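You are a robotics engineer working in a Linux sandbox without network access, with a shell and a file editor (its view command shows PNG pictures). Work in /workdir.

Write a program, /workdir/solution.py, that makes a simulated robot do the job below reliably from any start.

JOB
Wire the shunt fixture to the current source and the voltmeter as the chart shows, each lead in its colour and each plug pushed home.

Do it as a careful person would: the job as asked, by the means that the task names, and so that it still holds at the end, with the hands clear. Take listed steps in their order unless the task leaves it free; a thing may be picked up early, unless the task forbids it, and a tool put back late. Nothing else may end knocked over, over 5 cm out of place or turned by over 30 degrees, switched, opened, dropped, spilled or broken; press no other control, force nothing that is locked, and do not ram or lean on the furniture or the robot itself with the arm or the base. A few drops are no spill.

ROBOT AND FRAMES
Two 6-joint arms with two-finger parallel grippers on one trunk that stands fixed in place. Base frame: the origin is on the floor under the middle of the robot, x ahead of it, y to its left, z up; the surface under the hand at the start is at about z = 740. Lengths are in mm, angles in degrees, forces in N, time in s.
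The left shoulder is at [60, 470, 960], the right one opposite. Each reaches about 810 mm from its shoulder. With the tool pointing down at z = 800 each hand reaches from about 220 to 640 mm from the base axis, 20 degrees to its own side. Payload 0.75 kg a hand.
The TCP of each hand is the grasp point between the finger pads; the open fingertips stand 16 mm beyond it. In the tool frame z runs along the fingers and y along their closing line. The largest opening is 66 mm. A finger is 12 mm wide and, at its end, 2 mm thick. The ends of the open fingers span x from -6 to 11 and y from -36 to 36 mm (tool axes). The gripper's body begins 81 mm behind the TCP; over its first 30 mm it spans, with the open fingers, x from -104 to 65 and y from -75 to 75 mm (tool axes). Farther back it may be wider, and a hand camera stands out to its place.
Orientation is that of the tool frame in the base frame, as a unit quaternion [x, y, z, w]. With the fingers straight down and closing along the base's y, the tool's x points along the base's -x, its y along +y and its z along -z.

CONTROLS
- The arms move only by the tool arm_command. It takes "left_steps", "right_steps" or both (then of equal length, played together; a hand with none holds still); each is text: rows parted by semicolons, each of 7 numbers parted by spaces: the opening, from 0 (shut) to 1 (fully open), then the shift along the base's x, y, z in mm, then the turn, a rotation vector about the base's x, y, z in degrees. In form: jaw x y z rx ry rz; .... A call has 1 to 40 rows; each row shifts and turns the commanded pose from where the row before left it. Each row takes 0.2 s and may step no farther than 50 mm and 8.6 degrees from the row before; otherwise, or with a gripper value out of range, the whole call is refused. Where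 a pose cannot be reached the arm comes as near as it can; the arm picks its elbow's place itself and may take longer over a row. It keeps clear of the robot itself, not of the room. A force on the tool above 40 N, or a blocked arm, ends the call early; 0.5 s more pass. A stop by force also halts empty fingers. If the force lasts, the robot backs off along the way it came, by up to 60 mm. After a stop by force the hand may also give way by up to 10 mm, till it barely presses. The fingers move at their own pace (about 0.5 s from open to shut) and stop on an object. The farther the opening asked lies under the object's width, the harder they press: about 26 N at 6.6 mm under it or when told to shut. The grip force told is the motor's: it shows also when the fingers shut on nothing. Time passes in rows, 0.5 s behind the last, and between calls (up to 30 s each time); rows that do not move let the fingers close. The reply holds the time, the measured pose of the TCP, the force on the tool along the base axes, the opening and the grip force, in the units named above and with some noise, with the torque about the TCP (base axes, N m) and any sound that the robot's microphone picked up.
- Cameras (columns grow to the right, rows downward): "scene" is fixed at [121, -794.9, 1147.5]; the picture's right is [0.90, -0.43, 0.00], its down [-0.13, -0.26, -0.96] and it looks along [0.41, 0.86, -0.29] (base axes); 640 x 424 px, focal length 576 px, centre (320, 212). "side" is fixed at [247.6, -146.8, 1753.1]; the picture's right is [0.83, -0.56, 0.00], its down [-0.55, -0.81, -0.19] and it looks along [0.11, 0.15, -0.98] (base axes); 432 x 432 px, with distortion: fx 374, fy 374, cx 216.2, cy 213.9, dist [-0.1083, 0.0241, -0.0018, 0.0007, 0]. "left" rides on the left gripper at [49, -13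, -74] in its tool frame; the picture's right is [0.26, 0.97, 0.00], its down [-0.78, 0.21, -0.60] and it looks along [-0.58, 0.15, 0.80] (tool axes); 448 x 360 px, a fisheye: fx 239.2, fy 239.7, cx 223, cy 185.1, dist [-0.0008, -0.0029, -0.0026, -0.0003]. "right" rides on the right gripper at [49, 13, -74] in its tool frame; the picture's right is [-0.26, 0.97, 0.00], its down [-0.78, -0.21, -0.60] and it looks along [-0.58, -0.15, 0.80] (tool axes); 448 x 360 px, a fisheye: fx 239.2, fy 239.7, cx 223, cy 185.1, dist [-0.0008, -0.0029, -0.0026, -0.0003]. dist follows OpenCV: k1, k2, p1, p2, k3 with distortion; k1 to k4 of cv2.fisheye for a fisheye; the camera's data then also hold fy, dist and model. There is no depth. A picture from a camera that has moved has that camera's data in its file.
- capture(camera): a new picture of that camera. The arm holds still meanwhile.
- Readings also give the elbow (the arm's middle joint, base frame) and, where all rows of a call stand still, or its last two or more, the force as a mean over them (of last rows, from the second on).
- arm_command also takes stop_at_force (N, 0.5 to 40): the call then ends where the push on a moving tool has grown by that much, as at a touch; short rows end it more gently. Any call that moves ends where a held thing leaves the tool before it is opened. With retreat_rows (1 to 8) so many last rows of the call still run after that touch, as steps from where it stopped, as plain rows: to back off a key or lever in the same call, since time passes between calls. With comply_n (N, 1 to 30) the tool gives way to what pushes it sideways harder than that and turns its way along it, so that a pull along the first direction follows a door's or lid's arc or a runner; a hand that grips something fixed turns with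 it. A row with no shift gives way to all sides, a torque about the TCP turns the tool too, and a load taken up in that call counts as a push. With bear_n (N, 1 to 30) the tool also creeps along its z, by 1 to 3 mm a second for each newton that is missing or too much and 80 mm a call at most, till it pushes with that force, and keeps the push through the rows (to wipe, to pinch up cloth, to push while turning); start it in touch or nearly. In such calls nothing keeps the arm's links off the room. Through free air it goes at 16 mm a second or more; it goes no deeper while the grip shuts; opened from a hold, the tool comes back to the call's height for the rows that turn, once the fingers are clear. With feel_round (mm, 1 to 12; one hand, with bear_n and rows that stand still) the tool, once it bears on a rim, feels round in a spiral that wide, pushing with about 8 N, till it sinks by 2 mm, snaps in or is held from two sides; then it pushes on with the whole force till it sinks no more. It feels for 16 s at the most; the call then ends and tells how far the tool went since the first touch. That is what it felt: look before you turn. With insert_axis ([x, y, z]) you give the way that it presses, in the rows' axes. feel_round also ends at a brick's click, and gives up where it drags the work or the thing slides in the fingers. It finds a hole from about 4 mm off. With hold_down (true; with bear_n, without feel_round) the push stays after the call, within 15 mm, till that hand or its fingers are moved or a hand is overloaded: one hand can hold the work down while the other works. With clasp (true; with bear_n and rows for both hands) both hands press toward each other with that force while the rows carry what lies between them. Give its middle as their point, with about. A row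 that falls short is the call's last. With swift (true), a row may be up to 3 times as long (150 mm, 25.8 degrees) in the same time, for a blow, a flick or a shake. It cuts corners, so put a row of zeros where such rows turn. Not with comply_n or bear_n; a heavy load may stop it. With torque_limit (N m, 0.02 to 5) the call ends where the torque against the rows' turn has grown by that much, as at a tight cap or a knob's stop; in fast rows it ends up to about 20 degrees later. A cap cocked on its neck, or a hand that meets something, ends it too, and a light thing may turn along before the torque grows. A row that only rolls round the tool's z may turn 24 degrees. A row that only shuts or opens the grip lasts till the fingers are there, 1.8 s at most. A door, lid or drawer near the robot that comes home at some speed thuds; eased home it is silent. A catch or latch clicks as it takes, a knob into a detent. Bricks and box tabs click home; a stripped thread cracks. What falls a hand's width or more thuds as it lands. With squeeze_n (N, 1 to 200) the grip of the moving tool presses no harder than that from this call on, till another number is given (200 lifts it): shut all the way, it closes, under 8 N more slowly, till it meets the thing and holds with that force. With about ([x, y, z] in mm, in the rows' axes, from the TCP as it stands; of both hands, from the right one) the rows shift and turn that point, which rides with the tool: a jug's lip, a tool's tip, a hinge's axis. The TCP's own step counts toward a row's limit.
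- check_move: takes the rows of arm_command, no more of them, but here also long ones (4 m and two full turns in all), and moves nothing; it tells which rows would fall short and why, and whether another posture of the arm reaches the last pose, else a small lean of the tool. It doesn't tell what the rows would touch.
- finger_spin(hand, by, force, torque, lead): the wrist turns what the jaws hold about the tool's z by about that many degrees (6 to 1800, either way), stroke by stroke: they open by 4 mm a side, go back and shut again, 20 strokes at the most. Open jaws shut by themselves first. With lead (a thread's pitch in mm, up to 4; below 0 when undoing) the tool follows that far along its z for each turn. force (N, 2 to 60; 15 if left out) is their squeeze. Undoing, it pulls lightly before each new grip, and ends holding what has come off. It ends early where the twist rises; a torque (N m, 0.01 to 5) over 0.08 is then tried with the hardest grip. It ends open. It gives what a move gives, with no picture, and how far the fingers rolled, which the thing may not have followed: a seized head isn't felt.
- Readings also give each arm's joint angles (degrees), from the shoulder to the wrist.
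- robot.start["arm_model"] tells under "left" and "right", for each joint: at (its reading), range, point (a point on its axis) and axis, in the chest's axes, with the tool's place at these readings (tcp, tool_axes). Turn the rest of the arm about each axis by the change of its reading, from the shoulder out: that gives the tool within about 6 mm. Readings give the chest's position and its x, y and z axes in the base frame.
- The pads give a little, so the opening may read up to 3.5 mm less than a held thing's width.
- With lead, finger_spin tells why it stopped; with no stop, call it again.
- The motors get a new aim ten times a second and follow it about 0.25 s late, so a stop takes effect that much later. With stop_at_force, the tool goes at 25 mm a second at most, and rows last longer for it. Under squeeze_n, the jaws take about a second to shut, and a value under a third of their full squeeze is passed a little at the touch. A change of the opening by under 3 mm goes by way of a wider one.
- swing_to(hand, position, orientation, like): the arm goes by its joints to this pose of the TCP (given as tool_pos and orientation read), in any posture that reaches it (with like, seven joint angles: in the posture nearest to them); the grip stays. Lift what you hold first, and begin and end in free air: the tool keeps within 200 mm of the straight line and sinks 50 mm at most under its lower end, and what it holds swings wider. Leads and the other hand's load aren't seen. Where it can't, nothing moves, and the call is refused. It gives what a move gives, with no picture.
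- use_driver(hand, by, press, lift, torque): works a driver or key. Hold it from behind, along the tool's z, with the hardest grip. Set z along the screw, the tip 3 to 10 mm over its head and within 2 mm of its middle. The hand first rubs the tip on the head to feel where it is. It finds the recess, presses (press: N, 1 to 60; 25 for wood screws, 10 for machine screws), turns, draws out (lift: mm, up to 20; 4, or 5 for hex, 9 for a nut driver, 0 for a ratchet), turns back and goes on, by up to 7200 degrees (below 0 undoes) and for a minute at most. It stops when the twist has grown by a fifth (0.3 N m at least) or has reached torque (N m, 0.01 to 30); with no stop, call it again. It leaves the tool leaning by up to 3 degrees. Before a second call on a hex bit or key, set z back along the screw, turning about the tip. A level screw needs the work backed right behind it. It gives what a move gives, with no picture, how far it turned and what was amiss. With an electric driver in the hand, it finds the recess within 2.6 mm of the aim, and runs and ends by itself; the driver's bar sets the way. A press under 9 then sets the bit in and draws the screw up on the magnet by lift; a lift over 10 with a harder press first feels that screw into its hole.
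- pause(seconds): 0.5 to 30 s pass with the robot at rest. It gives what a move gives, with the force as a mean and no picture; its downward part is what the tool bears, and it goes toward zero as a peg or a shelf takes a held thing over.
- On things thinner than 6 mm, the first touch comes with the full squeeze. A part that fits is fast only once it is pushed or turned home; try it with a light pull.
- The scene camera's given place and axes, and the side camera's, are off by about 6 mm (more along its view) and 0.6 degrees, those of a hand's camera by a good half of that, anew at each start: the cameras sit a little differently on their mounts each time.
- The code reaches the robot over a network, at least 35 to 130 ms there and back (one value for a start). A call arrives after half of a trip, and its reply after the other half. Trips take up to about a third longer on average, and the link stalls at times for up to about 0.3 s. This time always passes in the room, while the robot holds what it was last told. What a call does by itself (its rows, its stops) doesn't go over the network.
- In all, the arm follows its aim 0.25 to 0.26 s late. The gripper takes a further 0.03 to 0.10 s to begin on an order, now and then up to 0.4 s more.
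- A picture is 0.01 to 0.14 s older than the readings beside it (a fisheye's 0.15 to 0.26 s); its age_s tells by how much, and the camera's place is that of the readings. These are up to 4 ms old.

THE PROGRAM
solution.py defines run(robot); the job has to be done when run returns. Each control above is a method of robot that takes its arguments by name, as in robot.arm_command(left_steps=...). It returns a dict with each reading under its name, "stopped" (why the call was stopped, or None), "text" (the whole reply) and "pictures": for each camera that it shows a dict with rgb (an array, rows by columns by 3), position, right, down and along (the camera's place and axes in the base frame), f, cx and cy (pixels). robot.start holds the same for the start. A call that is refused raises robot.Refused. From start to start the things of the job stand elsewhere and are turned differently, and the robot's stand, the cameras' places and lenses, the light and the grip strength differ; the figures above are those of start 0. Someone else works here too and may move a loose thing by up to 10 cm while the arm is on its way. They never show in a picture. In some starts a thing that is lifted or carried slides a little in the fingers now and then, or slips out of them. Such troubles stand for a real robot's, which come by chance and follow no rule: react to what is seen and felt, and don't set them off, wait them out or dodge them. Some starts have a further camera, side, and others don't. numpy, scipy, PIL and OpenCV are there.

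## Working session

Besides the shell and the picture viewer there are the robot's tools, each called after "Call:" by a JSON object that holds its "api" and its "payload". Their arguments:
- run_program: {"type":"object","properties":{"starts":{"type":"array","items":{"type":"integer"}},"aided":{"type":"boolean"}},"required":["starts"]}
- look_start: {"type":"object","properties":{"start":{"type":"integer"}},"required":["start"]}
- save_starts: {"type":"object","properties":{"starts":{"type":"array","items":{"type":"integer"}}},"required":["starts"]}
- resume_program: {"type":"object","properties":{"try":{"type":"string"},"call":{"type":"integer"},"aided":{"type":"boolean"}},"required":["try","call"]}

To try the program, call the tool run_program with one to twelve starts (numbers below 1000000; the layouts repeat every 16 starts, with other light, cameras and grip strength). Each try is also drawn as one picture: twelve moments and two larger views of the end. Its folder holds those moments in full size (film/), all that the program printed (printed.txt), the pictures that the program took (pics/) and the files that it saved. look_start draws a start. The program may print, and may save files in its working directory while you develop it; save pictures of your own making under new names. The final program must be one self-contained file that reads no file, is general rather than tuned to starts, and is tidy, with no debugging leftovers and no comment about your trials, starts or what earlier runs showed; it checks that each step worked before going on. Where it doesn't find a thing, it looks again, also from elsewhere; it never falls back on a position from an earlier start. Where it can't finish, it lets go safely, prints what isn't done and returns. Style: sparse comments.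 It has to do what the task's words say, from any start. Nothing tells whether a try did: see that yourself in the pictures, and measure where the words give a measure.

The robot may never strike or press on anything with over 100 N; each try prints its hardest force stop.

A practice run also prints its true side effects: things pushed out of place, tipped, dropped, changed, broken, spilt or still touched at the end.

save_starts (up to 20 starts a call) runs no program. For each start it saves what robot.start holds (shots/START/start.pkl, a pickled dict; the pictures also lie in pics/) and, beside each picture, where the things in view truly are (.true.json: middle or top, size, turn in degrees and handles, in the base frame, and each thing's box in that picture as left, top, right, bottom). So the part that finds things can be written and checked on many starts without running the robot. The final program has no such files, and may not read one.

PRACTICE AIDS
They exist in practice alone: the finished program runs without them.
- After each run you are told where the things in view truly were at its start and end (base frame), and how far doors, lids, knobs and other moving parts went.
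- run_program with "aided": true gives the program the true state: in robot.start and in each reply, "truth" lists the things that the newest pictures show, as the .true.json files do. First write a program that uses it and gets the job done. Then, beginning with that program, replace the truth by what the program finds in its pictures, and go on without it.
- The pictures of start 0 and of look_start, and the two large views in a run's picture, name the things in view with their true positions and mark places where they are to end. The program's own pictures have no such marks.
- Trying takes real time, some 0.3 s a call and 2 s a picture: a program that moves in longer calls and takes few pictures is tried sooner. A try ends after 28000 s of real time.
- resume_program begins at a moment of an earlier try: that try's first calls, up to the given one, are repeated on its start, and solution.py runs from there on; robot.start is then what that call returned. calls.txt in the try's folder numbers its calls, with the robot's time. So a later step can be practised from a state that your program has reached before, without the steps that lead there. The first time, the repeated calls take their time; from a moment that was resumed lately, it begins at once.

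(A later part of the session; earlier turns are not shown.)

```bash
cd /workdir && ls && wc -l src/* && cat src/e_job.py
```

```text
__pycache__
base.py
build.py
bx.py
ctl.py
e1.py
e2.py
e3.py
e4.py
e5.py
e6.py
e7.py
e8.py
ed.py
endpics.py
fing.py
fing2.py
fit1.py
g.pkl
geo.py
jan.py
kid.py
kin.py
lg.py
mk_ck.py
mk_ds.py
mk_ih.py
mont.py
mounts.pkl
mv.py
obs.pkl
obs2.pkl
off.py
out.txt
pics
plot.py
plugfit.py
prof
resume
rp.py
runs
sheet.py
shm.py
shots
shw.py
sm.sh
solution.py
solution_final_021.py
src
src_v1
src_v10
src_v2
src_v3
src_v4
src_v5
src_v6
src_v7
src_v8
src_v9
st.py
start0
t1.py
t10.py
t11.py
t12.py
t12.txt
t13.py
t14.py
t15.py
t16.py
t17.py
t18.py
t18.txt
t19.py
t2.py
t20.py
t20.txt
t21.py
t22.py
t23.py
t24.py
t25.py
t26.py
t27.py
t28.py
t29.py
t3.py
t30.py
t31.py
t32.py
t33.py
t34.py
t35.py
t36.py
t37.py
t38.py
t39.py
t4.py
t40.py
t41.py
t42.py
t43.py
t44.pkl
t44.py
t44.txt
t45.py
t46.py
t47.py
t48.py
t49.py
t5.py
t50.py
t51.py
t52.py
t53.py
t54.py
t55.py
t56.py
t57.py
t58.py
t59.py
t6.py
t60.py
t7.py
t8.py
t9.py
tau.pkl
tmpl.py
tr.py
unused.py
v
vis0.py
  169 src/a_base.py
  173 src/b_panel.py
  282 src/c_plug.py
  173 src/d_arm.py
  816 src/e_job.py
   83 src/z_dev.py
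 1696 total
LEAN = tool_axes(18)
GRASP = np.array([4., 0, -11.8, 0, 0])
HAND = np.vstack(finger_solids(26, 1) + finger_solids(26, -1)
                 + [lattice(np.linspace(-104, 65, 22), np.linspace(-75, 75, 16), [-81])])
FINGERTIPS = np.vstack([lattice(np.linspace(-1.2 - .36 * d, 8.4 + .2 * d, 4), np.linspace(-1, 1, 9) * (13.4 + .42 * d),
                                [FINGER_END - d]) for d in range(0, 55, 6)])
LYING, CARRIED = TABLE + RADIUS, TABLE + 62
BODY_GAP, LEAD_GAP, CABLE_GAP = (9, 13), (1.2, 13), (1.2, 4.5)
# Rolls of the hand to try: the largest roll, and the room to keep (arm's slack, joints' range, gap to the boxes).
ROOMY, FAIR, SCANT = (24, 8, 4), (14, 8, 4), (8, 8, 4)
TABLE_ROLLS, SOCKET_ROLLS = ((6, ROOMY), (12, FAIR)), ((10, ROOMY), (22, FAIR), (26, SCANT))
TIGHT_ROLLS = (26, (14, 6, 2)), (26, (8, 4, -2))
STANCES = (4, 0), (8, 0), (4, 20), (21, 0), (35, 0), (50, 0), (65, 0), (4, 40), (35, 40), (65, 40)
# Stages of a push: the depth that the pin is aimed at, and the force that is added.
PUSH = ((4, 1), (8, 4.5), (12, 7.5), (14, 9.5), (14, 11), (14, 12.5), (14, 14), (14, 16))


def hand_pose(centre, yaw, roll, held):
    """The tool's pose that puts a plug level at centre; held is the plug's x as seen from the upright hand."""
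    R = turn(UP * yaw) @ turn([roll, 0, 0]) @ turn([0, held[4], 0]) @ turn(UP * -held[3])
    return centre - R @ held[:3], R @ LEAN


def table_grasp(roll, across=0., opening=22., pitch=0.):
    """The grasp of a place on the table that just sets the lower fingertip down."""
    lower = opening / 2 + 2.4 - np.sign(roll) * across
    return np.array([0, across, GRASP[2] - lower * abs(np.sin(np.radians(roll))), 0, -pitch])


def behind(plug, distance):
    return plug - distance * np.r_[heading(*plug[3:]), 0, 0]


def skewed(place, angle):
    """A place turned toward the instruments by up to angle, as the closing fingers will turn the lead."""
    return place - [0, 0, 0, np.clip(place[3], -angle, angle), 0]


def cable_between(a, b):
    """Roughly where the cable between two plugs runs, as seen from above."""
    t = np.linspace(0, 1, 60)[:, None]
    weights = [1, 3, 3, 1] * t ** np.arange(4) * (1 - t) ** np.arange(4)[::-1]
    for bow in range(60, 330, 5):
        path = weights @ np.array([behind(a, NECK), behind(a, bow), behind(b, bow), behind(b, NECK)])[:, :2]
        if np.linalg.norm(np.diff(path, axis=0), axis=1).sum() > CABLE_LENGTH:
            break
    return path


class Bench:
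    def __init__(self, robot):
        self.arms = [Arm(robot, side) for side in ('left', 'right')]
        self.boxes = instruments()
        self.box_of = {name: box for box in self.boxes for name in box.sockets}
        self.wired, self.snapped, self.checked, self.bad_grasps, self.maps = set(), set(), set(), [], []
        self.attempts, self.snags, self.fished, self.reseats = (collections.Counter() for _ in range(4))
        self.arm, self.socket, self.held, self.outline, self.prepared = self.arms[0], None, None, 0., False

    # Getting about

    def use(self, arm):
        """Park the other arm."""
        if self.arm is not arm:
            self.park(self.arm)
            self.arm = arm

    @staticmethod
    def rise(arm, height):
        p, R = arm.pose
        if p[2] < height - 5:
            arm.move(np.r_[p[:2], height], R)

    @property
    def front(self):
        """The x of the nearest corner of any instrument."""
        return min(box.solid()[:, 0].min() for box in self.boxes) if self.prepared else np.inf

    def travel(self, arm, p, R, height):
        """Go across the bench at a height, and never sideways close along the instruments.

        A plug that comes up inside the loop of a wired lead first goes forward, so that the loop slides off its neck.
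        """
        self.rise(arm, height)
        (at, axes), limit = arm.pose, self.front - (26 if self.held is None else TIP + self.held[0] + 44)
        stops = [(np.r_[limit, place[1:]], turned) for place, turned in ((at, axes), (p, R))
                 if abs(p[1] - at[1]) > 20 and place[0] > limit + 3]
        if self.held is None:
            for stop in stops:
                arm.step(*stop)
            return arm.move(p, R)
        if any(self.beyond_loop(name, at[1], p[1]) > 20 for name in self.wired if MATE[name] in self.wired):
            ahead = (np.r_[x, at[1:]] for x in np.arange(limit, at[0] + 15, -12))
            stops = [(place, R) for place in ahead if self.fits(arm, place, R, SCANT)][:1] + stops
            say('FORWARD', stops[0][0] - at if stops else None, p - at)  #D
        self.carry(arm, stops + [(p, R)])

    def carry(self, arm, stops):
        """Go in short steps, and all the way back if a caught cable drags on the soft arm."""
        way, arm.strain = [arm.pose], arm.strain * (arm.drag > 7)
        drags = []  #D
        for p, R in stops:
            at, axes = way[-1]
            twist = turn_of(R @ axes.T)
            count = int(max(np.linalg.norm(p - at) / 25, np.linalg.norm(twist) / 15)) + 1
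            for share in np.arange(1, count + 1) / count:
                way.append((at + share * (p - at), turn(share * twist) @ axes))
                arm.step(*way[-1])
                drags.append(round(arm.drag))  #D
                if arm.drag > min(15 + 8 * self.snags[self.socket], 40):
                    say('SNAG', drags)  #D
                    self.snags[self.socket] += 1
                    for pose in way[-2::-1]:
                        arm.step(*pose)
                    raise Setback(f'the {COLOUR[self.socket]} lead is caught on the way')
        say('carry', drags)  #D

    def park(self, arm):
        self.rise(arm, TABLE + 90)
        arm.opening = OPEN
        self.travel(arm, np.array([300, 280 * arm.sign, TABLE + 210]), tool_axes(), TABLE + 90)

    def view(self, arm, p, R):
        self.use(arm)
        self.rise(arm, TABLE + 75)
        arm.opening = OPEN
        self.travel(arm, np.array(p, float), R, TABLE + 75)
        return arm.look()

    def overview(self, x, y):
        arm = self.arm if abs(y) < 70 else self.arms[int(y < 0)]
        return self.view(arm, [x, y, TABLE + 187], tool_axes(20))

    def fits(self, arm, p, R, room=FAIR):
        return not any(box.holds(p + HAND @ R.T, room[2]) for box in self.boxes) and arm.chain.reaches(p, R, *room[:2])

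    def roll_for(self, arm, centre, yaw, held, choices=SOCKET_ROLLS + TIGHT_ROLLS):
        """The least roll that brings a plug there within the arm's reach, or None."""
        for limit, room in choices:
            for roll in sorted(np.arange(-limit, limit + 1, 2.), key=abs):
                if abs(yaw) < 140 and self.fits(arm, *hand_pose(centre, yaw, roll, held), room):
                    return roll
        return None

    def roll_on_table(self, arm, place, pitch=0.):
        return self.roll_for(arm, np.r_[place[:2], LYING], place[3], table_grasp(0, pitch=pitch), TABLE_ROLLS)

    def socket_rolls(self, name):
        """The arms that reach a socket, each with its roll; a tight fit counts only if there is no other."""
        centre, yaw = self.home(name), self.box_of[name].yaw
        for choices in (SOCKET_ROLLS, TIGHT_ROLLS):
            rolls = {arm: roll for arm in self.arms
                     if (roll := self.roll_for(arm, centre, yaw, GRASP, choices)) is not None}
            if rolls:
                break
        return rolls

    def stance(self, arm, plug):
        """How the arm reaches down at a lying plug: how far behind its middle, how skewed and how rolled; or None."""
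        for back, skew in STANCES:
            roll = self.roll_on_table(arm, skewed(behind(plug, back), skew))
            if roll is not None:
                return back, skew, roll
        return None

    def from_plugs(self, points, names):
        """Places of points as seen from the plugs in these sockets, x counted from just behind their necks."""
        places = [(points - self.home(name)) @ self.box_of[name].axes + [NECK + 8, 0, 0] for name in names]
        return np.reshape(places, (-1, 3)).T

    def blocked(self, p, R, names):
        x, y, z = self.from_plugs(p + FINGERTIPS @ R.T, names)
        return np.any((x > 0) & (np.hypot(y, z) < RADIUS + 1))

    def overhang(self, plug, names):
        """How far a lying plug reaches in under the plugs in these sockets."""
        x, y, _ = self.from_plugs(plug[:3] + np.outer([-BODY, 0, BODY, TIP], heading(plug[3])), names)
        return x[np.abs(y) < 15].max(initial=0)

    def beyond_loop(self, name, start, end):
        """How far a way across the bench, from y = start to y = end, leads out of the loop of a wired lead."""
        right, left = sorted(self.home(other)[1] for other in (name, MATE[name]))
        return max(right - end, end - left, 0) * (right - 20 < start < left + 20)

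    def home(self, name):
        box = self.box_of[name]
        return box.socket(name) - SEATED * box.axes[:, 0]

    def seat(self, name):
        return np.r_[self.home(name), self.box_of[name].yaw, 0]

    # Finding the instruments and the leads

    def prepare(self):
        """Calibrate each hand's camera on its fingers, then the arms on the instruments' fronts."""
        for arm in self.arms:
            self.park(arm)
        for arm in self.arms:
            nominal = arm.mount
            for x, y, pitch in ((290, 60, -30), (300, 150, -22), (330, 0, -35), (290, 60, -15)):
                self.view(arm, [x, y * arm.sign, TABLE + 90], tool_axes(pitch))
                nominal.rgb = arm.mount.rgb
                arm.mount, quality = fit_mount(nominal, arm.gap)
                say('mount', arm.side, arm.mount.p - nominal.p, turn_of(arm.mount.R @ nominal.R.T), quality)  #D
                if quality > .85:
                    break
        sightings, missing = [], list(self.boxes)
        for y in (-150, 0, 150, 75, -75, 225, -225):
            camera = self.overview(320, y)
            seen, match, box = max(((*box.search(camera, (-7, 0, 7), (-6, 0, 6)), box) for box in missing),
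                                   key=second)
            say('find', box.title, y, match)  #D
            box.place(camera, seen)
            if match > .8 and all(np.linalg.norm(box.origin - other.origin) > 100 for _, _, other, _ in sightings):
                sightings.append((self.arm, self.arm.q, box, seen))
                missing.remove(box)
            if not missing:
                break
        else:
            raise Setback('an instrument was not found')
        ordered = sorted(self.boxes, key=lambda box: box.origin[1])
        for arm in self.arms:
            for box in ordered[::-arm.sign][:2]:
                for back, across, height, yaw, roll in ((95, 35, 70, -10, 0), (120, -25, 85, 10, -10)):
                    p = box.origin + box.axes @ [-back, across * arm.sign, height]
                    R = tool_axes(28, box.yaw + yaw * arm.sign, roll * arm.sign)
                    if not self.fits(arm, p, R):
                        continue
                    camera = self.view(arm, p, R)
                    seen, match = box.align(box.relative(camera), 15, 6)
                    if match < .85:
                        seen, match = box.search(camera, box.yaw + np.array([-7, 0, 7]), (-6, 0, 6))
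                    say('sighting', box.title, match, seen.p - box.relative(camera).p)  #D
                    if match > .85:
                        sightings.append((arm, arm.q, box, box.align(seen, 30, 10, blurs=[.7])[0]))
                        calibrate(self.arms, self.boxes, sightings)
        self.prepared = True
        say('calibrated', [arm.offset for arm in self.arms], [(box.origin, box.yaw) for box in self.boxes])  #D

    def wired_plugs(self):
        return [solid for name in self.wired
                for solid in plug_solids(self.home(name), self.box_of[name].axes[:, 0], 12)]

    def sight(self, box, camera):
        """Bring a box's place up to date; give the camera's pose in its frame, or None if it isn't made out."""
        def align():
            return box.align(box.relative(camera.without(self.wired_plugs())), 3, .8, slide=8)

        before, (seen, match) = (box.origin, box.yaw), align()
        match0 = match  #D
        if match < .8:
            box.place(camera, box.search(camera, box.yaw + np.arange(-21, 22, 7), [0])[0])
            seen, match = max((seen, match), align(), key=second)
        box.place(camera, seen)
        say('sight', box.title, round(match0, 2), round(match, 2), box.origin - before[0], round(box.yaw - before[1], 1))  #D
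        if match > .72 and np.linalg.norm(box.origin - before[0]) < (130 if match > .78 else 15):
            return camera.at(seen.p, seen.R)
        box.origin, box.yaw = before
        return None

    def tabletop(self, camera):
        return camera.without([box.solid() for box in self.boxes] + self.wired_plugs())

    def survey(self):
        """Views of the table from before each instrument and then, while more are asked for, from elsewhere."""
        cameras = []
        for box in sorted(self.boxes, key=lambda box: -self.arm.sign * box.origin[1]):
            for x, aside in ((320, 0), (285, 25), (320, -50)):
                cameras.append(self.overview(x, box.origin[1] + aside))
                if self.sight(box, cameras[-1]):
                    break
        yield cameras
        yield [self.overview(270, y) for y in (110, -110)]
        yield [self.view(self.arms[int(y < 0)], [x - 140, y, TABLE + 90], tool_axes(35))
               for x, y, _ in sorted((box.origin for box in self.boxes), key=lambda origin: origin[1])]
        yield [self.overview(330, y) for y in (260, -260)]

    def loose_plugs(self):
        """The plugs still on the table, by the socket that each is to go to."""
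        wanted = {colour: [name for name in names if name not in self.wired] for colour, names in CHART.items()}
        found, self.maps = {colour: [] for colour in CHART}, []
< truncated lines 421-663 >
...])) for back in (4, 0, 8)]
        places += [(place, 21 + 5 * i, CABLE_RADIUS if i > 1 else NECK_RADII[i], 2 + .05 * i)
                   for i, place in enumerate(table.trace(plug, colour)[:12])]
        return self.take(arm, table, places, colour)

    def cable_before(self, name, plug):
        """A top view and a cable's last stretch in it, followed from its plug or else from its wired end."""
        start, steps = (self.seat(MATE[name]), 74) if plug is None else (plug, 24)
        tables = [table.joined(self.maps) for table in self.maps]
        table, path = max(((table, table.trace(start, COLOUR[name], steps)) for table in tables),
                          key=lambda fit: fit[0].painted(fit[1], COLOUR[name]).sum())
        if plug is not None:
            return table, zip(path[8:], 61 + 5 * np.arange(17))
        path[:, 3] = path[:, 3] % 360 - 180
        return table, zip(path[:49:-1], 50 + 5 * np.arange(25))

    def fish(self, name, plug):
        """Draw the loose plug of a half-wired lead into the open by its cable."""
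        colour, options, wish = COLOUR[name], [], (90, 130, 60)[self.fished[name] % 3]
        self.fished[name] += 1
        table, stretch = self.cable_before(name, plug)
        for place, back in stretch:
            cost = abs(back - wish) / 40 + abs(place[3]) / 90 + table.clearance(place, colour, CABLE_RADIUS)[0]
            shows = table.painted(place[None], colour)[0] > .5
            for arm, skew in itertools.product(self.arms, (0, 40) if shows else ()):
                grip = skewed(place, skew)
                roll = self.roll_on_table(arm, grip)
                if roll is not None and not self.blocked(*hand_pose(grip[:3], grip[3], roll, GRASP), self.wired):
                    options.append((cost + abs(roll) / 12 + skew / 20, arm, place, back))
        if not options:
            raise Setback(f'the {colour} cable cannot be followed')
        _, arm, place, back = min(options, key=first)
        say('FISH', name, arm.side, place, back)  #D
        table = self.top_view(arm, behind(place, -GRASP[0]))
        path = table.trace(behind(place, -46), colour, doubt=19)[:12]
        places = [(x, min(back - 25 + 5 * i, 130), CABLE_RADIUS, 0) for i, x in enumerate(path) if back + 5 * i > 60]
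        self.take(arm, table, places, colour)
        self.put_down()

    def inspect(self, camera, colour, fresh):
        """Bring the plug's place between the fingers up to date; give the camera in the upright hand's frame."""
        arm = self.arm
        if not BODY_GAP[0] < arm.gap < BODY_GAP[1]:
            raise Setback(f'the {colour} plug slipped')
        finder = PlugFinder(camera.at(LEAN @ arm.mount.p, LEAN @ arm.mount.R), colour)
        expected = self.held * [1, 0, 1, 0, 1]
        held, quality = finder.refine(self.held, expected, (1.5, .5, .7, 1.5, 2))
        say('held', held, round(quality, 2))  #D
        if fresh or quality < .75 * self.outline:
            changes = lattice(np.arange(-8, 8.1), [-.7, 0, .7], np.arange(-2, 2.1), [0], np.arange(-15, 15.1, 3))
            other, self.outline = finder.refine(finder.search(expected, changes), expected, (4, .5, .9, 1.5, 6))
            say('held fresh', other, round(self.outline, 2))  #D
            if self.outline > quality + (-.03 if fresh else .1):
                held, quality = other, self.outline
            elif fresh:
                self.outline = quality
        if quality > .3:
            self.held = held
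        elif fresh or quality < .12:
            raise Setback(f'the {colour} plug cannot be made out in the hand')
        return finder.camera

    def plug_in_hand(self):
        p, R = self.arm.pose
        centre, axis = plug_pose(self.held)
        return p + R @ LEAN.T @ centre, R @ LEAN.T @ axis

    def pin_from(self, mouth, box):
        centre, axis = self.plug_in_hand()
        return (centre + TIP * axis - mouth) @ box.axes

    def let_go(self, opening):
        """Open the fingers and draw them up past the plug."""
        arm, self.held = self.arm, None
        arm.grip(opening)
        p, R = arm.pose
        arm.step(p + R @ LEAN.T @ [0, 0, 20], R)
        self.rise(arm, TABLE + 75)

    def lay(self, spot):
        arm = self.arm
        roll = self.roll_on_table(arm, behind(spot, self.held[0])) or 0.
        p, R = hand_pose(np.r_[behind(spot, self.held[0])[:2], LYING], spot[3], roll, table_grasp(roll, opening=14))
        self.travel(arm, p + (CARRIED - LYING) * UP, R, CARRIED - self.held[2])
        for height in (28, 12):
            arm.step(p + height * UP, R)
        arm.press(p, R)
        say('lay', spot, roll, arm.pose[0] - p, arm.gap)  #D
        arm.ease_off()
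        self.let_go(19)

    def approach(self, name):
        """Bring the pin just before its socket by sight; give the mouth and the roll, or None if it stays off."""
        arm, box, colour = self.arm, self.box_of[name], COLOUR[name]
        mouth, roll = box.socket(name), None
        for count, (distance, height) in enumerate([(85, 15), (28, 0), (12, 0), (4, 0), (4, 0), (4, 0)]):
            if count < 2:
                roll = self.roll_for(arm, self.home(name), box.yaw, self.held)
            if roll is None or not -18 < self.held[4] < 14:
                raise Setback(f'the {colour} plug cannot be brought to {name} in this grasp')
            p, R = hand_pose(mouth - (TIP + distance) * box.axes[:, 0] + height * UP, box.yaw, roll, self.held)
            if count == 0:
                self.travel(arm, np.r_[p[:2], max(p[2], arm.pose[0][2])], R, p[2] - 15)
            elif arm.step(p, R) > 8 and count > 1:
                raise Setback(f'the {colour} lead is caught')
            camera = arm.look()
            self.inspect(camera, colour, fresh=count == 0)
            camera = camera.without(plug_solids(*self.plug_in_hand(), tail=40) + self.wired_plugs(), 3)
            shifts = [box.socket(name) - mouth] + [np.zeros(3)] * (count == 1)
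            guesses = [box.relative(camera.nudged(np.r_[shift, 0, 0, 0])) for shift in shifts]
            seen, match = max((box.align(guess, 3, .7, slide=3 * (count < 2)) for guess in guesses), key=second)
            if match > (.72 if count else .85):
                mouth = camera.p + camera.R @ seen.R.T @ ([0, box.sockets[name], SOCKET_HEIGHT] - seen.p)
            elif count == 1 and match < .55:
                raise Setback(f'socket {name} is not where it was')
            say('approach', distance, 'roll', roll, 'match %.2f' % match, 'miss', self.pin_from(mouth, box), 'mouth', mouth - box.socket(name), truth(name))  #D
            if count > 2 and np.hypot(*self.pin_from(mouth, box)[1:]) < 2.5:
                return mouth, roll
        return None

    def bear(self, box, mouth, roll, depth, force):
        """Aim the pin at a depth in its socket, giving the soft joints the lead that the force takes up."""
        arm, inward = self.arm, box.axes[:, 0]
        goal = arm.joints(*hand_pose(mouth + (depth - TIP) * inward, box.yaw, roll, self.held))
        jacobian = arm.chain.forward(goal)[2]
        play = np.clip(np.linalg.solve(jacobian, np.r_[inward, 0, 0, 0]) / .02, -1, 1) * arm.PLAY
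        give = np.degrees(jacobian[:3].T @ inward) / 1000 / arm.STIFFNESS
        arm.command(goal + play + give * force)

    def push(self, name, mouth, roll, stages):
        """Press the plug in until it snaps, and then on to its stop; tell whether the pin went in."""
        arm, box = self.arm, self.box_of[name]
        arm.heard = ''
        self.snapped.discard(name)
        for depth, force in stages:
            self.bear(box, mouth, roll, depth, force)
            reached, *aside = self.pin_from(mouth, box)
            missed = depth > 4 and (reached < 5 or np.hypot(*aside) > 5)
            say('push', depth, force, self.pin_from(mouth, box), truth(name), arm.heard)  #D
            if 'snap' in arm.heard or reached > 18 or missed:
                break
        if 'snap' in arm.heard:
            self.snapped.add(name)
            self.bear(box, mouth, roll, 14, max(force + 1.5, 10.5))
            say('bottom', self.pin_from(mouth, box), truth(name))  #D
        arm.command(arm.q)
        return name in self.snapped or not missed

    def plug_in(self, name):
        arm, box = self.arm, self.box_of[name]
        for _ in range(3):
            aimed = self.approach(name)
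            if aimed and self.push(name, *aimed, PUSH[:-2]):
                break
            say('REDO')  #D
            p, R = arm.pose
            arm.move(p - 30 * box.axes[:, 0], R)
        else:
            raise Setback(f'the pin does not enter socket {name}')
        self.wired.add(name)
        self.reseats[name] = 0
        self.let_go(22)
        self.secure(name)

    def check(self, arm, name):
        """How far a plug stands out of its socket, or None if it is not to be seen there."""
        box = self.box_of[name]
        for aside in (0, 14, -14):
            centre = self.home(name) + box.axes @ [-12 - abs(aside), aside, 48]
            roll = self.roll_for(arm, centre, box.yaw, GRASP)
            seen = roll is not None and self.sight(box, self.view(arm, *hand_pose(centre, box.yaw, roll, GRASP)))
            if seen:
                finder = PlugFinder(seen, COLOUR[name])
                home = np.array([-SEATED, box.sockets[name], SOCKET_HEIGHT, 0, 0])
                x = finder.search(home, lattice(np.arange(-12, 2.1, .5), [-.5, 0, .5], [0], [0], [0]))
                x, quality = finder.refine(x, home, (10, .4, .2, 1, .5))
                say('check', name, x - home, round(quality, 2), truth(name))  #D
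                if quality > .3:
                    return home[0] - x[0]
        return None

    def secure(self, name):
        """Make sure that a socket holds its plug and that it is home."""
        box, rolls = self.box_of[name], self.socket_rolls(name)
        arm = self.arm if self.arm in rolls else min(rolls, key=lambda other: abs(rolls[other]), default=self.arm)
        while True:
            out = self.check(arm, name)
            if out is None:
                self.wired.discard(name)
                raise Setback(f'there is no {COLOUR[name]} plug in socket {name}')
            sure = name in self.snapped or self.reseats[name] > 1
            if (sure and out < 2.3) or (self.reseats[name] and out < 1.2):
                return
            if self.reseats[name] > 4 or not rolls:
                raise Setback(f'the plug in socket {name} does not go home')
            self.reseats[name] += 1
            say('RESEAT', name)  #D
            arm = min(rolls, key=lambda other: abs(rolls[other]) + 6 * (other is not arm))
            if arm is not self.arm:
                out = self.check(arm, name) or out
            self.use(arm)
            p, R = hand_pose(self.home(name) - out * box.axes[:, 0], box.yaw, rolls[arm], GRASP)
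            self.grasp(arm, p, R, 22, GRASP[0])
            self.held, self.checked = GRASP, set()
            try:
                self.push(name, box.socket(name), rolls[arm], PUSH[2:])
            finally:
                self.let_go(22)

    def put_down(self, plug=None, at_free_spot=True):
        """Lay what is held close to where it is, and tell the place; plug is where it lay."""
        arm = self.arm
        p, R = arm.pose
        if p[0] > self.front - 70:
            arm.move(np.r_[self.front - 80, p[1:]], R)
        centre, axis = self.plug_in_hand()
        spot = np.r_[centre[:2], LYING, bearing(axis), 0]
        if at_free_spot:
            spot = self.free_spot(spot if plug is None else plug, arm, arm, spot)
        self.lay(spot)
        return spot

    def recover(self):
        """Lay down what is in the hand, then lift the hand and draw it back from the instruments."""
        arm = self.arm
        for at_free_spot in (True, False):
            if self.held is not None and arm.gap > LEAD_GAP[0] and arm.pose[0][2] > TABLE + 32:
                with contextlib.suppress(Setback):
                    self.put_down(at_free_spot=at_free_spot)
        with contextlib.suppress(Setback):
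            if arm.opening < 40:
                self.let_go(max(arm.opening, 19))
        with contextlib.suppress(Setback):
            p, R = arm.pose
            arm.move(np.array([min(p[0], self.front - 70), p[1], max(p[2], TABLE + 100)]), R)

    def wire_next(self):
        plugs = self.loose_plugs()
        for name in (MATE[other] for other in sorted(self.wired) if MATE[other] not in self.wired):
            stranded = name not in plugs or not any(self.stance(arm, plugs[name]) for arm in self.arms)
            stubborn = self.attempts[name] > 3 * self.fished[name] + 2
            if (stranded or stubborn) and (self.fished[name] < 3 or len(plugs) < 2):
                self.socket = name
                return self.fish(name, plugs.get(name))
        name, picker, setter = self.choose(plugs)
        plug, self.socket = plugs[name], name
        say('=====', name, plug, picker.side, setter.side)  #D
        self.attempts[name] += 1
        for _ in range(5):
            if not self.pick(picker, plug, COLOUR[name]):
                plug = self.put_down(plug)
            elif picker is setter:
                return self.plug_in(name)
            else:
                plug, picker = self.free_spot(plug, picker, setter), setter
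                self.lay(plug)
        raise Setback(f'the {COLOUR[name]} plug cannot be got free')

    def check_all(self):
        """Go along the sockets until every plug is found home with none touched since."""
        while unchecked := self.wired - self.checked:
            name = min(unchecked, key=lambda name: self.home(name)[1])
            self.secure(name)
            self.checked.add(name)

    def work(self):
        """Wire and check everything; give the sockets that are not done."""
        most, fruitless = 0, 0
        while fruitless < 14:
            most, fruitless = (len(self.wired), 0) if len(self.wired) > most else (most, fruitless + 1)
            try:
                if not self.prepared:
                    self.prepare()
                elif len(self.wired) < len(COLOUR):
                    self.checked.clear()
                    self.wire_next()
                else:
                    self.check_all()
                    say('DONE')  #D
                    break
            except (Setback, ValueError) as setback:
                print('Trying again:', setback)
                say('SETBACK', setback)  #D
                self.recover()
        for arm in self.arms:
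            with contextlib.suppress(Setback):
                self.park(arm)
        return [name for name in COLOUR if name not in (self.checked if len(self.wired) == len(COLOUR) else self.wired)]


def run(robot):
    missing = Bench(robot).work()
    print('Not done: ' + ', '.join(f'the {COLOUR[name]} plug in {name}' for name in missing) if missing
          else 'All eight plugs are home.')
```

```bash
cd /workdir && sed -n 262,512p src/e_job.py
```

```text
    def survey(self):
        """Views of the table from before each instrument and then, while more are asked for, from elsewhere."""
        cameras = []
        for box in sorted(self.boxes, key=lambda box: -self.arm.sign * box.origin[1]):
            for x, aside in ((320, 0), (285, 25), (320, -50)):
                cameras.append(self.overview(x, box.origin[1] + aside))
                if self.sight(box, cameras[-1]):
                    break
        yield cameras
        yield [self.overview(270, y) for y in (110, -110)]
        yield [self.view(self.arms[int(y < 0)], [x - 140, y, TABLE + 90], tool_axes(35))
               for x, y, _ in sorted((box.origin for box in self.boxes), key=lambda origin: origin[1])]
        yield [self.overview(330, y) for y in (260, -260)]

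    def loose_plugs(self):
        """The plugs still on the table, by the socket that each is to go to."""
        wanted = {colour: [name for name in names if name not in self.wired] for colour, names in CHART.items()}
        found, self.maps = {colour: [] for colour in CHART}, []
        for cameras in self.survey():
            sides = [box.origin[1] + k * (box.width / 2 + 40) for box in self.boxes for k in (-1, 1)]
            for camera in cameras:
                self.maps.append(TableMap(self.tabletop(camera), (380, 0), (160, 350)))
                for colour in filter(wanted.get, CHART):
                    found[colour] = distinct(found[colour] + [(x, quality - .3 * (not min(sides) < x[1] < max(sides)))
                                                              for x, quality in self.maps[-1].plugs(colour)])
            if all(sum(quality > .55 for _, quality in found[colour]) >= len(wanted[colour]) for colour in CHART):
                break
        say('loose', compare(found, wanted))  #D
        plugs = {}
        for colour, names in wanted.items():
            ends = sorted((x for x, quality in found[colour][:len(names)] if quality > .35), key=lambda x: x[1])
            if len(ends) == 1:
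                names = [min(names, key=lambda name: abs(self.home(name)[1] - ends[0][1]))]
            plugs.update(zip(sorted(names, key=lambda name: self.home(name)[1]), ends))
        return plugs

    # Planning

    def choose(self, plugs):
        """The socket to wire next, the arm that picks its plug up and the arm that plugs it in.

        The order is sought that least buries the plugs still to come under wired plugs and their cables. A lead is
        finished before the next is begun, since lifting a lead from under a loose one throws that one about.
        """
        def travel(name):
            return self.home(name)[1] - plugs[name][1]

        def end(name, wired):
            if name in wired:
                return self.seat(name)
            pivot = 50 * np.tanh(travel(MATE[name]) / 80) if MATE[name] in wired - self.wired else 0
            return plugs[name] - [0, 0, 0, pivot, 0]

        def of_lead(name, wired):
            return wired & {name, MATE[name]}

        @functools.cache
        def hindrance(name, own, other, others):
            """How much the wired plug other, with its cable, is in the way of a plug."""
            plug = end(name, own)
            cost = 6. * self.blocked(*hand_pose(plug[:3], plug[3], 0, GRASP), [other])
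            cost += self.overhang(plug, [other]) > 0
            if MATE[other] in others or MATE[other] in plugs:
                path = cable_between(end(other, others), end(MATE[other], others))
                spread = 11 + .12 * np.linalg.norm(path[:, None] - path[[0, -1]], axis=-1).min(1)
                body = plug[:2] + np.outer([-14, 0, 14], heading(plug[3])[:2])
                near = np.exp(-.5 * (np.linalg.norm(path - body[:, None], axis=-1) / spread) ** 2)
                cost += 5 * near.max(1).mean() / len(others)
            if MATE[other] in others:
                cost += 2 * np.tanh(self.beyond_loop(other, plug[1], self.home(name)[1]) / 80)
            return cost

        @functools.cache
        def ways(name, own):
            options, mate = [], MATE[name]
            stances = {arm: self.stance(arm, end(name, own)) for arm in self.arms}
            rolls, cost = self.socket_rolls(name), 0.
            if mate in plugs and mate not in own:
                crosses = 0 < (plugs[mate][1] - plugs[name][1]) / travel(name) < 1
                cost = 5 * np.exp(-(travel(name) / 60) ** 2) + 2 * crosses
            for picker, setter in itertools.product(self.arms, rolls):
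                if stances[picker]:
                    back, skew, roll = stances[picker]
                    effort = min(back - GRASP[0], 17) / 3 + back / 50 + skew / 6 + abs(roll) / 24
                    options.append((cost + effort + (rolls[setter] / 15) ** 2, picker, setter))
            return options

        @functools.cache
        def plan(wired):
            options = []
            for name in sorted(plugs.keys() - wired):
                own = of_lead(name, wired)
                cost = plan(wired | {name})[0] - 100 + sum(hindrance(name, own, other, of_lead(other, wired))
                                                           for other in wired - own)
                cost += 8 * any(MATE[other] in plugs and MATE[other] not in wired for other in wired - own)
                if wired == self.wired:
                    cost += 3 * max(self.attempts[name] - 1, 0)
                options += [(cost + effort + (picker is not setter) * (1 + .35 * len(wired)), name, picker, setter)
                            for effort, picker, setter in ways(name, own)]
            return min(options, key=first, default=(0, None, None, None))

        _, name, picker, setter = plan(frozenset(self.wired))
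        w, text = frozenset(self.wired), []  #D
        while plan(w)[1]:  #D
            c, n, a, b = plan(w); w = w | {n}; text.append('%s(%s%s %.1f)' % (n, a.side[0], b.side[0], c - plan(w)[0] + 100))  #D
        say('plan', *text)  #D
        if name is None:
            raise Setback('no plug is in sight and within reach')
        return name, picker, setter

    def free_spot(self, plug, picker, setter, near=None):
        """A free place on the table, in reach of both arms and of the lead, for the plug that was at plug."""
        table, name = self.maps[0], self.socket
        s, r = table.around(table.shown(plug))
        own = np.where((np.abs(s) < 35) & (np.abs(r) < 10), 1, .6)
        seen = sum(other.seen for other in self.maps)
        taken = sum(other.taken - own * other.paint[COLOUR[name]] for other in self.maps)
        taken = blur(np.where(seen, taken / np.maximum(seen, 1), .1).astype(np.float32), 4)
        footprint, spots = lattice(np.arange(-30, 49, 6.), np.arange(-18, 19, 6.), [0]), []
        facing = 0 if near is None else np.clip(near[3], -30, 30)
        for x, y, yaw in lattice(np.arange(322, self.front - (72 if self.wired else 50), 8.), np.arange(-240, 241, 6.),
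                                 facing + np.array([-15, 0, 15])):
            centre = np.array([x, y, LYING])
            if MATE[name] in self.wired and np.linalg.norm(centre - self.home(MATE[name])) > .75 * CABLE_LENGTH:
                continue
            give, take = (arm.chain.slack(*hand_pose(centre, yaw, roll * arm.sign, GRASP))
                          for arm, roll in ((picker, -8), (setter, 0)))
            if give > 16 and take > 16:
                crowd = sample(taken, (centre - table.corner + footprint @ turn(UP * -yaw))[:, 1::-1]).mean()
                detour = (abs(y - self.home(name)[1]) / 250 if near is None
                          else np.hypot((x - near[0]) / 2, y - near[1]) / 22)
                spots.append((22 * crowd + detour - min(take, 50) / 50 - x / 200 + abs(yaw - facing) / 100, x, y, yaw))
        for _, x, y, yaw in sorted(spots):
            spot = np.array([x, y, LYING, yaw, 0])
            if all(self.roll_on_table(arm, behind(spot, GRASP[0])) is not None for arm in (picker, setter)):
                say('spot', spot, round(_, 2), near)  #D
                return spot
        raise Setback('there is no place to lay the plug')

    # Handling a plug

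    def top_view(self, arm, place):
        """A close look at a place on the table with the hand along it, or None if it is out of reach."""
        stance = self.stance(arm, place)
        if not stance:
            return None
        self.use(arm)
        arm.opening = 40
        x, y, _, yaw, _ = skewed(behind(place, stance[0]), stance[1])
        p, R = hand_pose(np.array([x, y, LYING + 52]), yaw, stance[2], table_grasp(0))
        if np.linalg.norm(p - arm.pose[0]) > 25:
            self.travel(arm, p + 28 * UP, R, TABLE + 90)
        arm.move(p, R)
        return TableMap(self.tabletop(arm.look()), place[:2].round(), (90, 90))

    def hover(self, arm, plug, colour):
        """Look closely at a lying plug, if need be from either side too; give its pose and the top view."""
        askew = [0, 35, -35]
        for _ in range(5):
            table = self.top_view(arm, plug + [0, 0, 0, askew[0], 0])
            near = [(np.linalg.norm(x[:2] - plug[:2]) - 40 * quality, x)
                    for x, quality in (table.plugs(colour, [plug]) if table else []) if quality > .42]
            say('hover', plug, askew[0], [np.r_[x, (np.linalg.norm(x[:2] - plug[:2]) - d) / 40].round(2).tolist() for d, x in near])  #D
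            if near:
                plug, before = min(near, key=first)[1], plug
                if np.linalg.norm(plug[:2] - before[:2]) < 14 and heading(plug[3]) @ heading(before[3]) > .95:
                    return plug, table
            elif not (askew := askew[1:]):
                break
        raise Setback(f'the {colour} plug is not where it was, or out of reach')

    def best_grasp(self, arm, table, places, colour):
        """Choose among places on a lead, each given as pose, distance from the plug's middle, radius and cost."""
        options = []
        for place, back, radius, cost in places:
            crowd, left, right = table.clearance(place, colour, radius)
            cost += crowd + sum(1.5 * np.exp(-((place[:2] - bad) ** 2).sum() / 50) for bad in self.bad_grasps)
            cost += (back > BODY) * 3 * (1 - table.painted(place[None], colour)[0])
            options += [(cost + skew / 14, skewed(place, skew), back, left + .16 * skew, right + .16 * skew)
                        for skew in {min(abs(place[3]), angle) for angle in (0, 20, 40)} if cost < 5]
        for cost, place, back, left, right in sorted(options, key=first):
            centre = np.r_[place[:2], max(LYING, place[2] - 4)]
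            for pitch in (place[4] - np.clip(place[4], -12, 3), 0):
                roll = self.roll_on_table(arm, place, pitch)
                if roll is None:
                    continue
                across, raised = (right - left) / 2, place[2] - centre[2]
                held = table_grasp(roll, across, left + right, pitch)
                p, R = hand_pose(centre, place[3], roll, held)
                if not self.blocked(p, R, self.wired):
                    landing = table.landing(place, colour) if back < BODY else None
                    say('grasp', 'cost %.2f' % cost, 'yaw %.0f/%.0f' % (place[3], places[0][0][3]), 'back', back, 'roll', roll, 'room %.1f %.1f' % (left, right), 'pitch %.0f' % pitch, 'landing', landing)  #D
                    wedge = () if landing is None else (across + landing, 2 * RADIUS + max(raised, 0))
                    held = np.r_[back, 0, held[2] + raised, 0, place[4] - pitch]
                    return place, held, (p, R, left + right, back, *wedge)
        raise Setback(f'the fingers cannot get at the {colour} lead')

    @staticmethod
    def grasp(arm, p, R, opening, back, aside=0., low=17.):
        """Take hold of a lead, back from its plug's middle.

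        Over a plug the fingers come down shut, so that they part the cables overhead. A cable may lie on others, so
        there they come down open, and try higher up if they get nothing.
        """
        thin, thick = BODY_GAP if back < BODY else LEAD_GAP if back < NECK + 8 else CABLE_GAP
        arm.grip(1 if back < BODY else opening)
        for height in sorted({42, 28, 17, low}, reverse=True):
            arm.step(p + R @ LEAN.T @ [-height / 2, aside, height], R)
        say('over', arm.pose[0] - p - R @ LEAN.T @ [-low / 2, aside, low])  #D
        arm.grip(opening)
        if abs(aside) > 1:
            arm.step(p + R @ LEAN.T @ [-low / 2, 0, low], R)
        arm.press(p - .7 * UP, R)
        high = arm.pose[0][2] - p[2]
        if high > 1.5:
            arm.press(p - (.7 + min(high, 4)) * UP, R)
        high = arm.pose[0][2] - p[2]
        say('down', arm.pose[0] - p, arm.gap)  #D
        arm.ease_off()
        if high > 3.5 and back < BODY:
            raise Setback('something lies in the way of the fingers')
        arm.grip(0)
        say('grip', arm.pose[0] - p, arm.gap)  #D
        for height in (10, 20):
            if back > BODY and arm.gap < thin:
                arm.grip(opening)
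                arm.step(p + R @ LEAN.T @ [-height / 2, 0, height], R)
                arm.grip(0)
                say('grip', arm.pose[0] - p, arm.gap)  #D
        if not thin < arm.gap < thick:
            raise Setback('the fingers did not close on the lead alone')

    def take(self, arm, table, places, colour):
        """Draw a lead out from under what lies over it and lift it; tell whether its plug is in hand, and alone."""
        place, held, grasp = self.best_grasp(arm, table, places, colour)
        self.bad_grasps.append(place[:2])
        self.grasp(arm, *grasp)
        self.held, arm.strain, (p, R) = held, np.zeros(6), arm.pose
        draw = -min(TIP + held[0] + 6, 60) * heading(place[3])
        draw[0] -= min(self.overhang(behind(place, -held[0]) + np.r_[draw, 0, 0], self.wired), 40)
        for end in (p + share * draw + 6 * UP for share in (1, .5)):
            if self.fits(arm, end, R, SCANT) and not self.blocked(end, R, self.wired):
                self.carry(arm, [(p + 3 * UP, R), (end, R)])
                break
        else:  #D
            say('NOSLIDE')  #D
        self.rise(arm, CARRIED - held[2])
        if arm.gap < LEAD_GAP[0]:
            raise Setback(f'the {colour} lead slipped out')
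        if held[0] < BODY:
```

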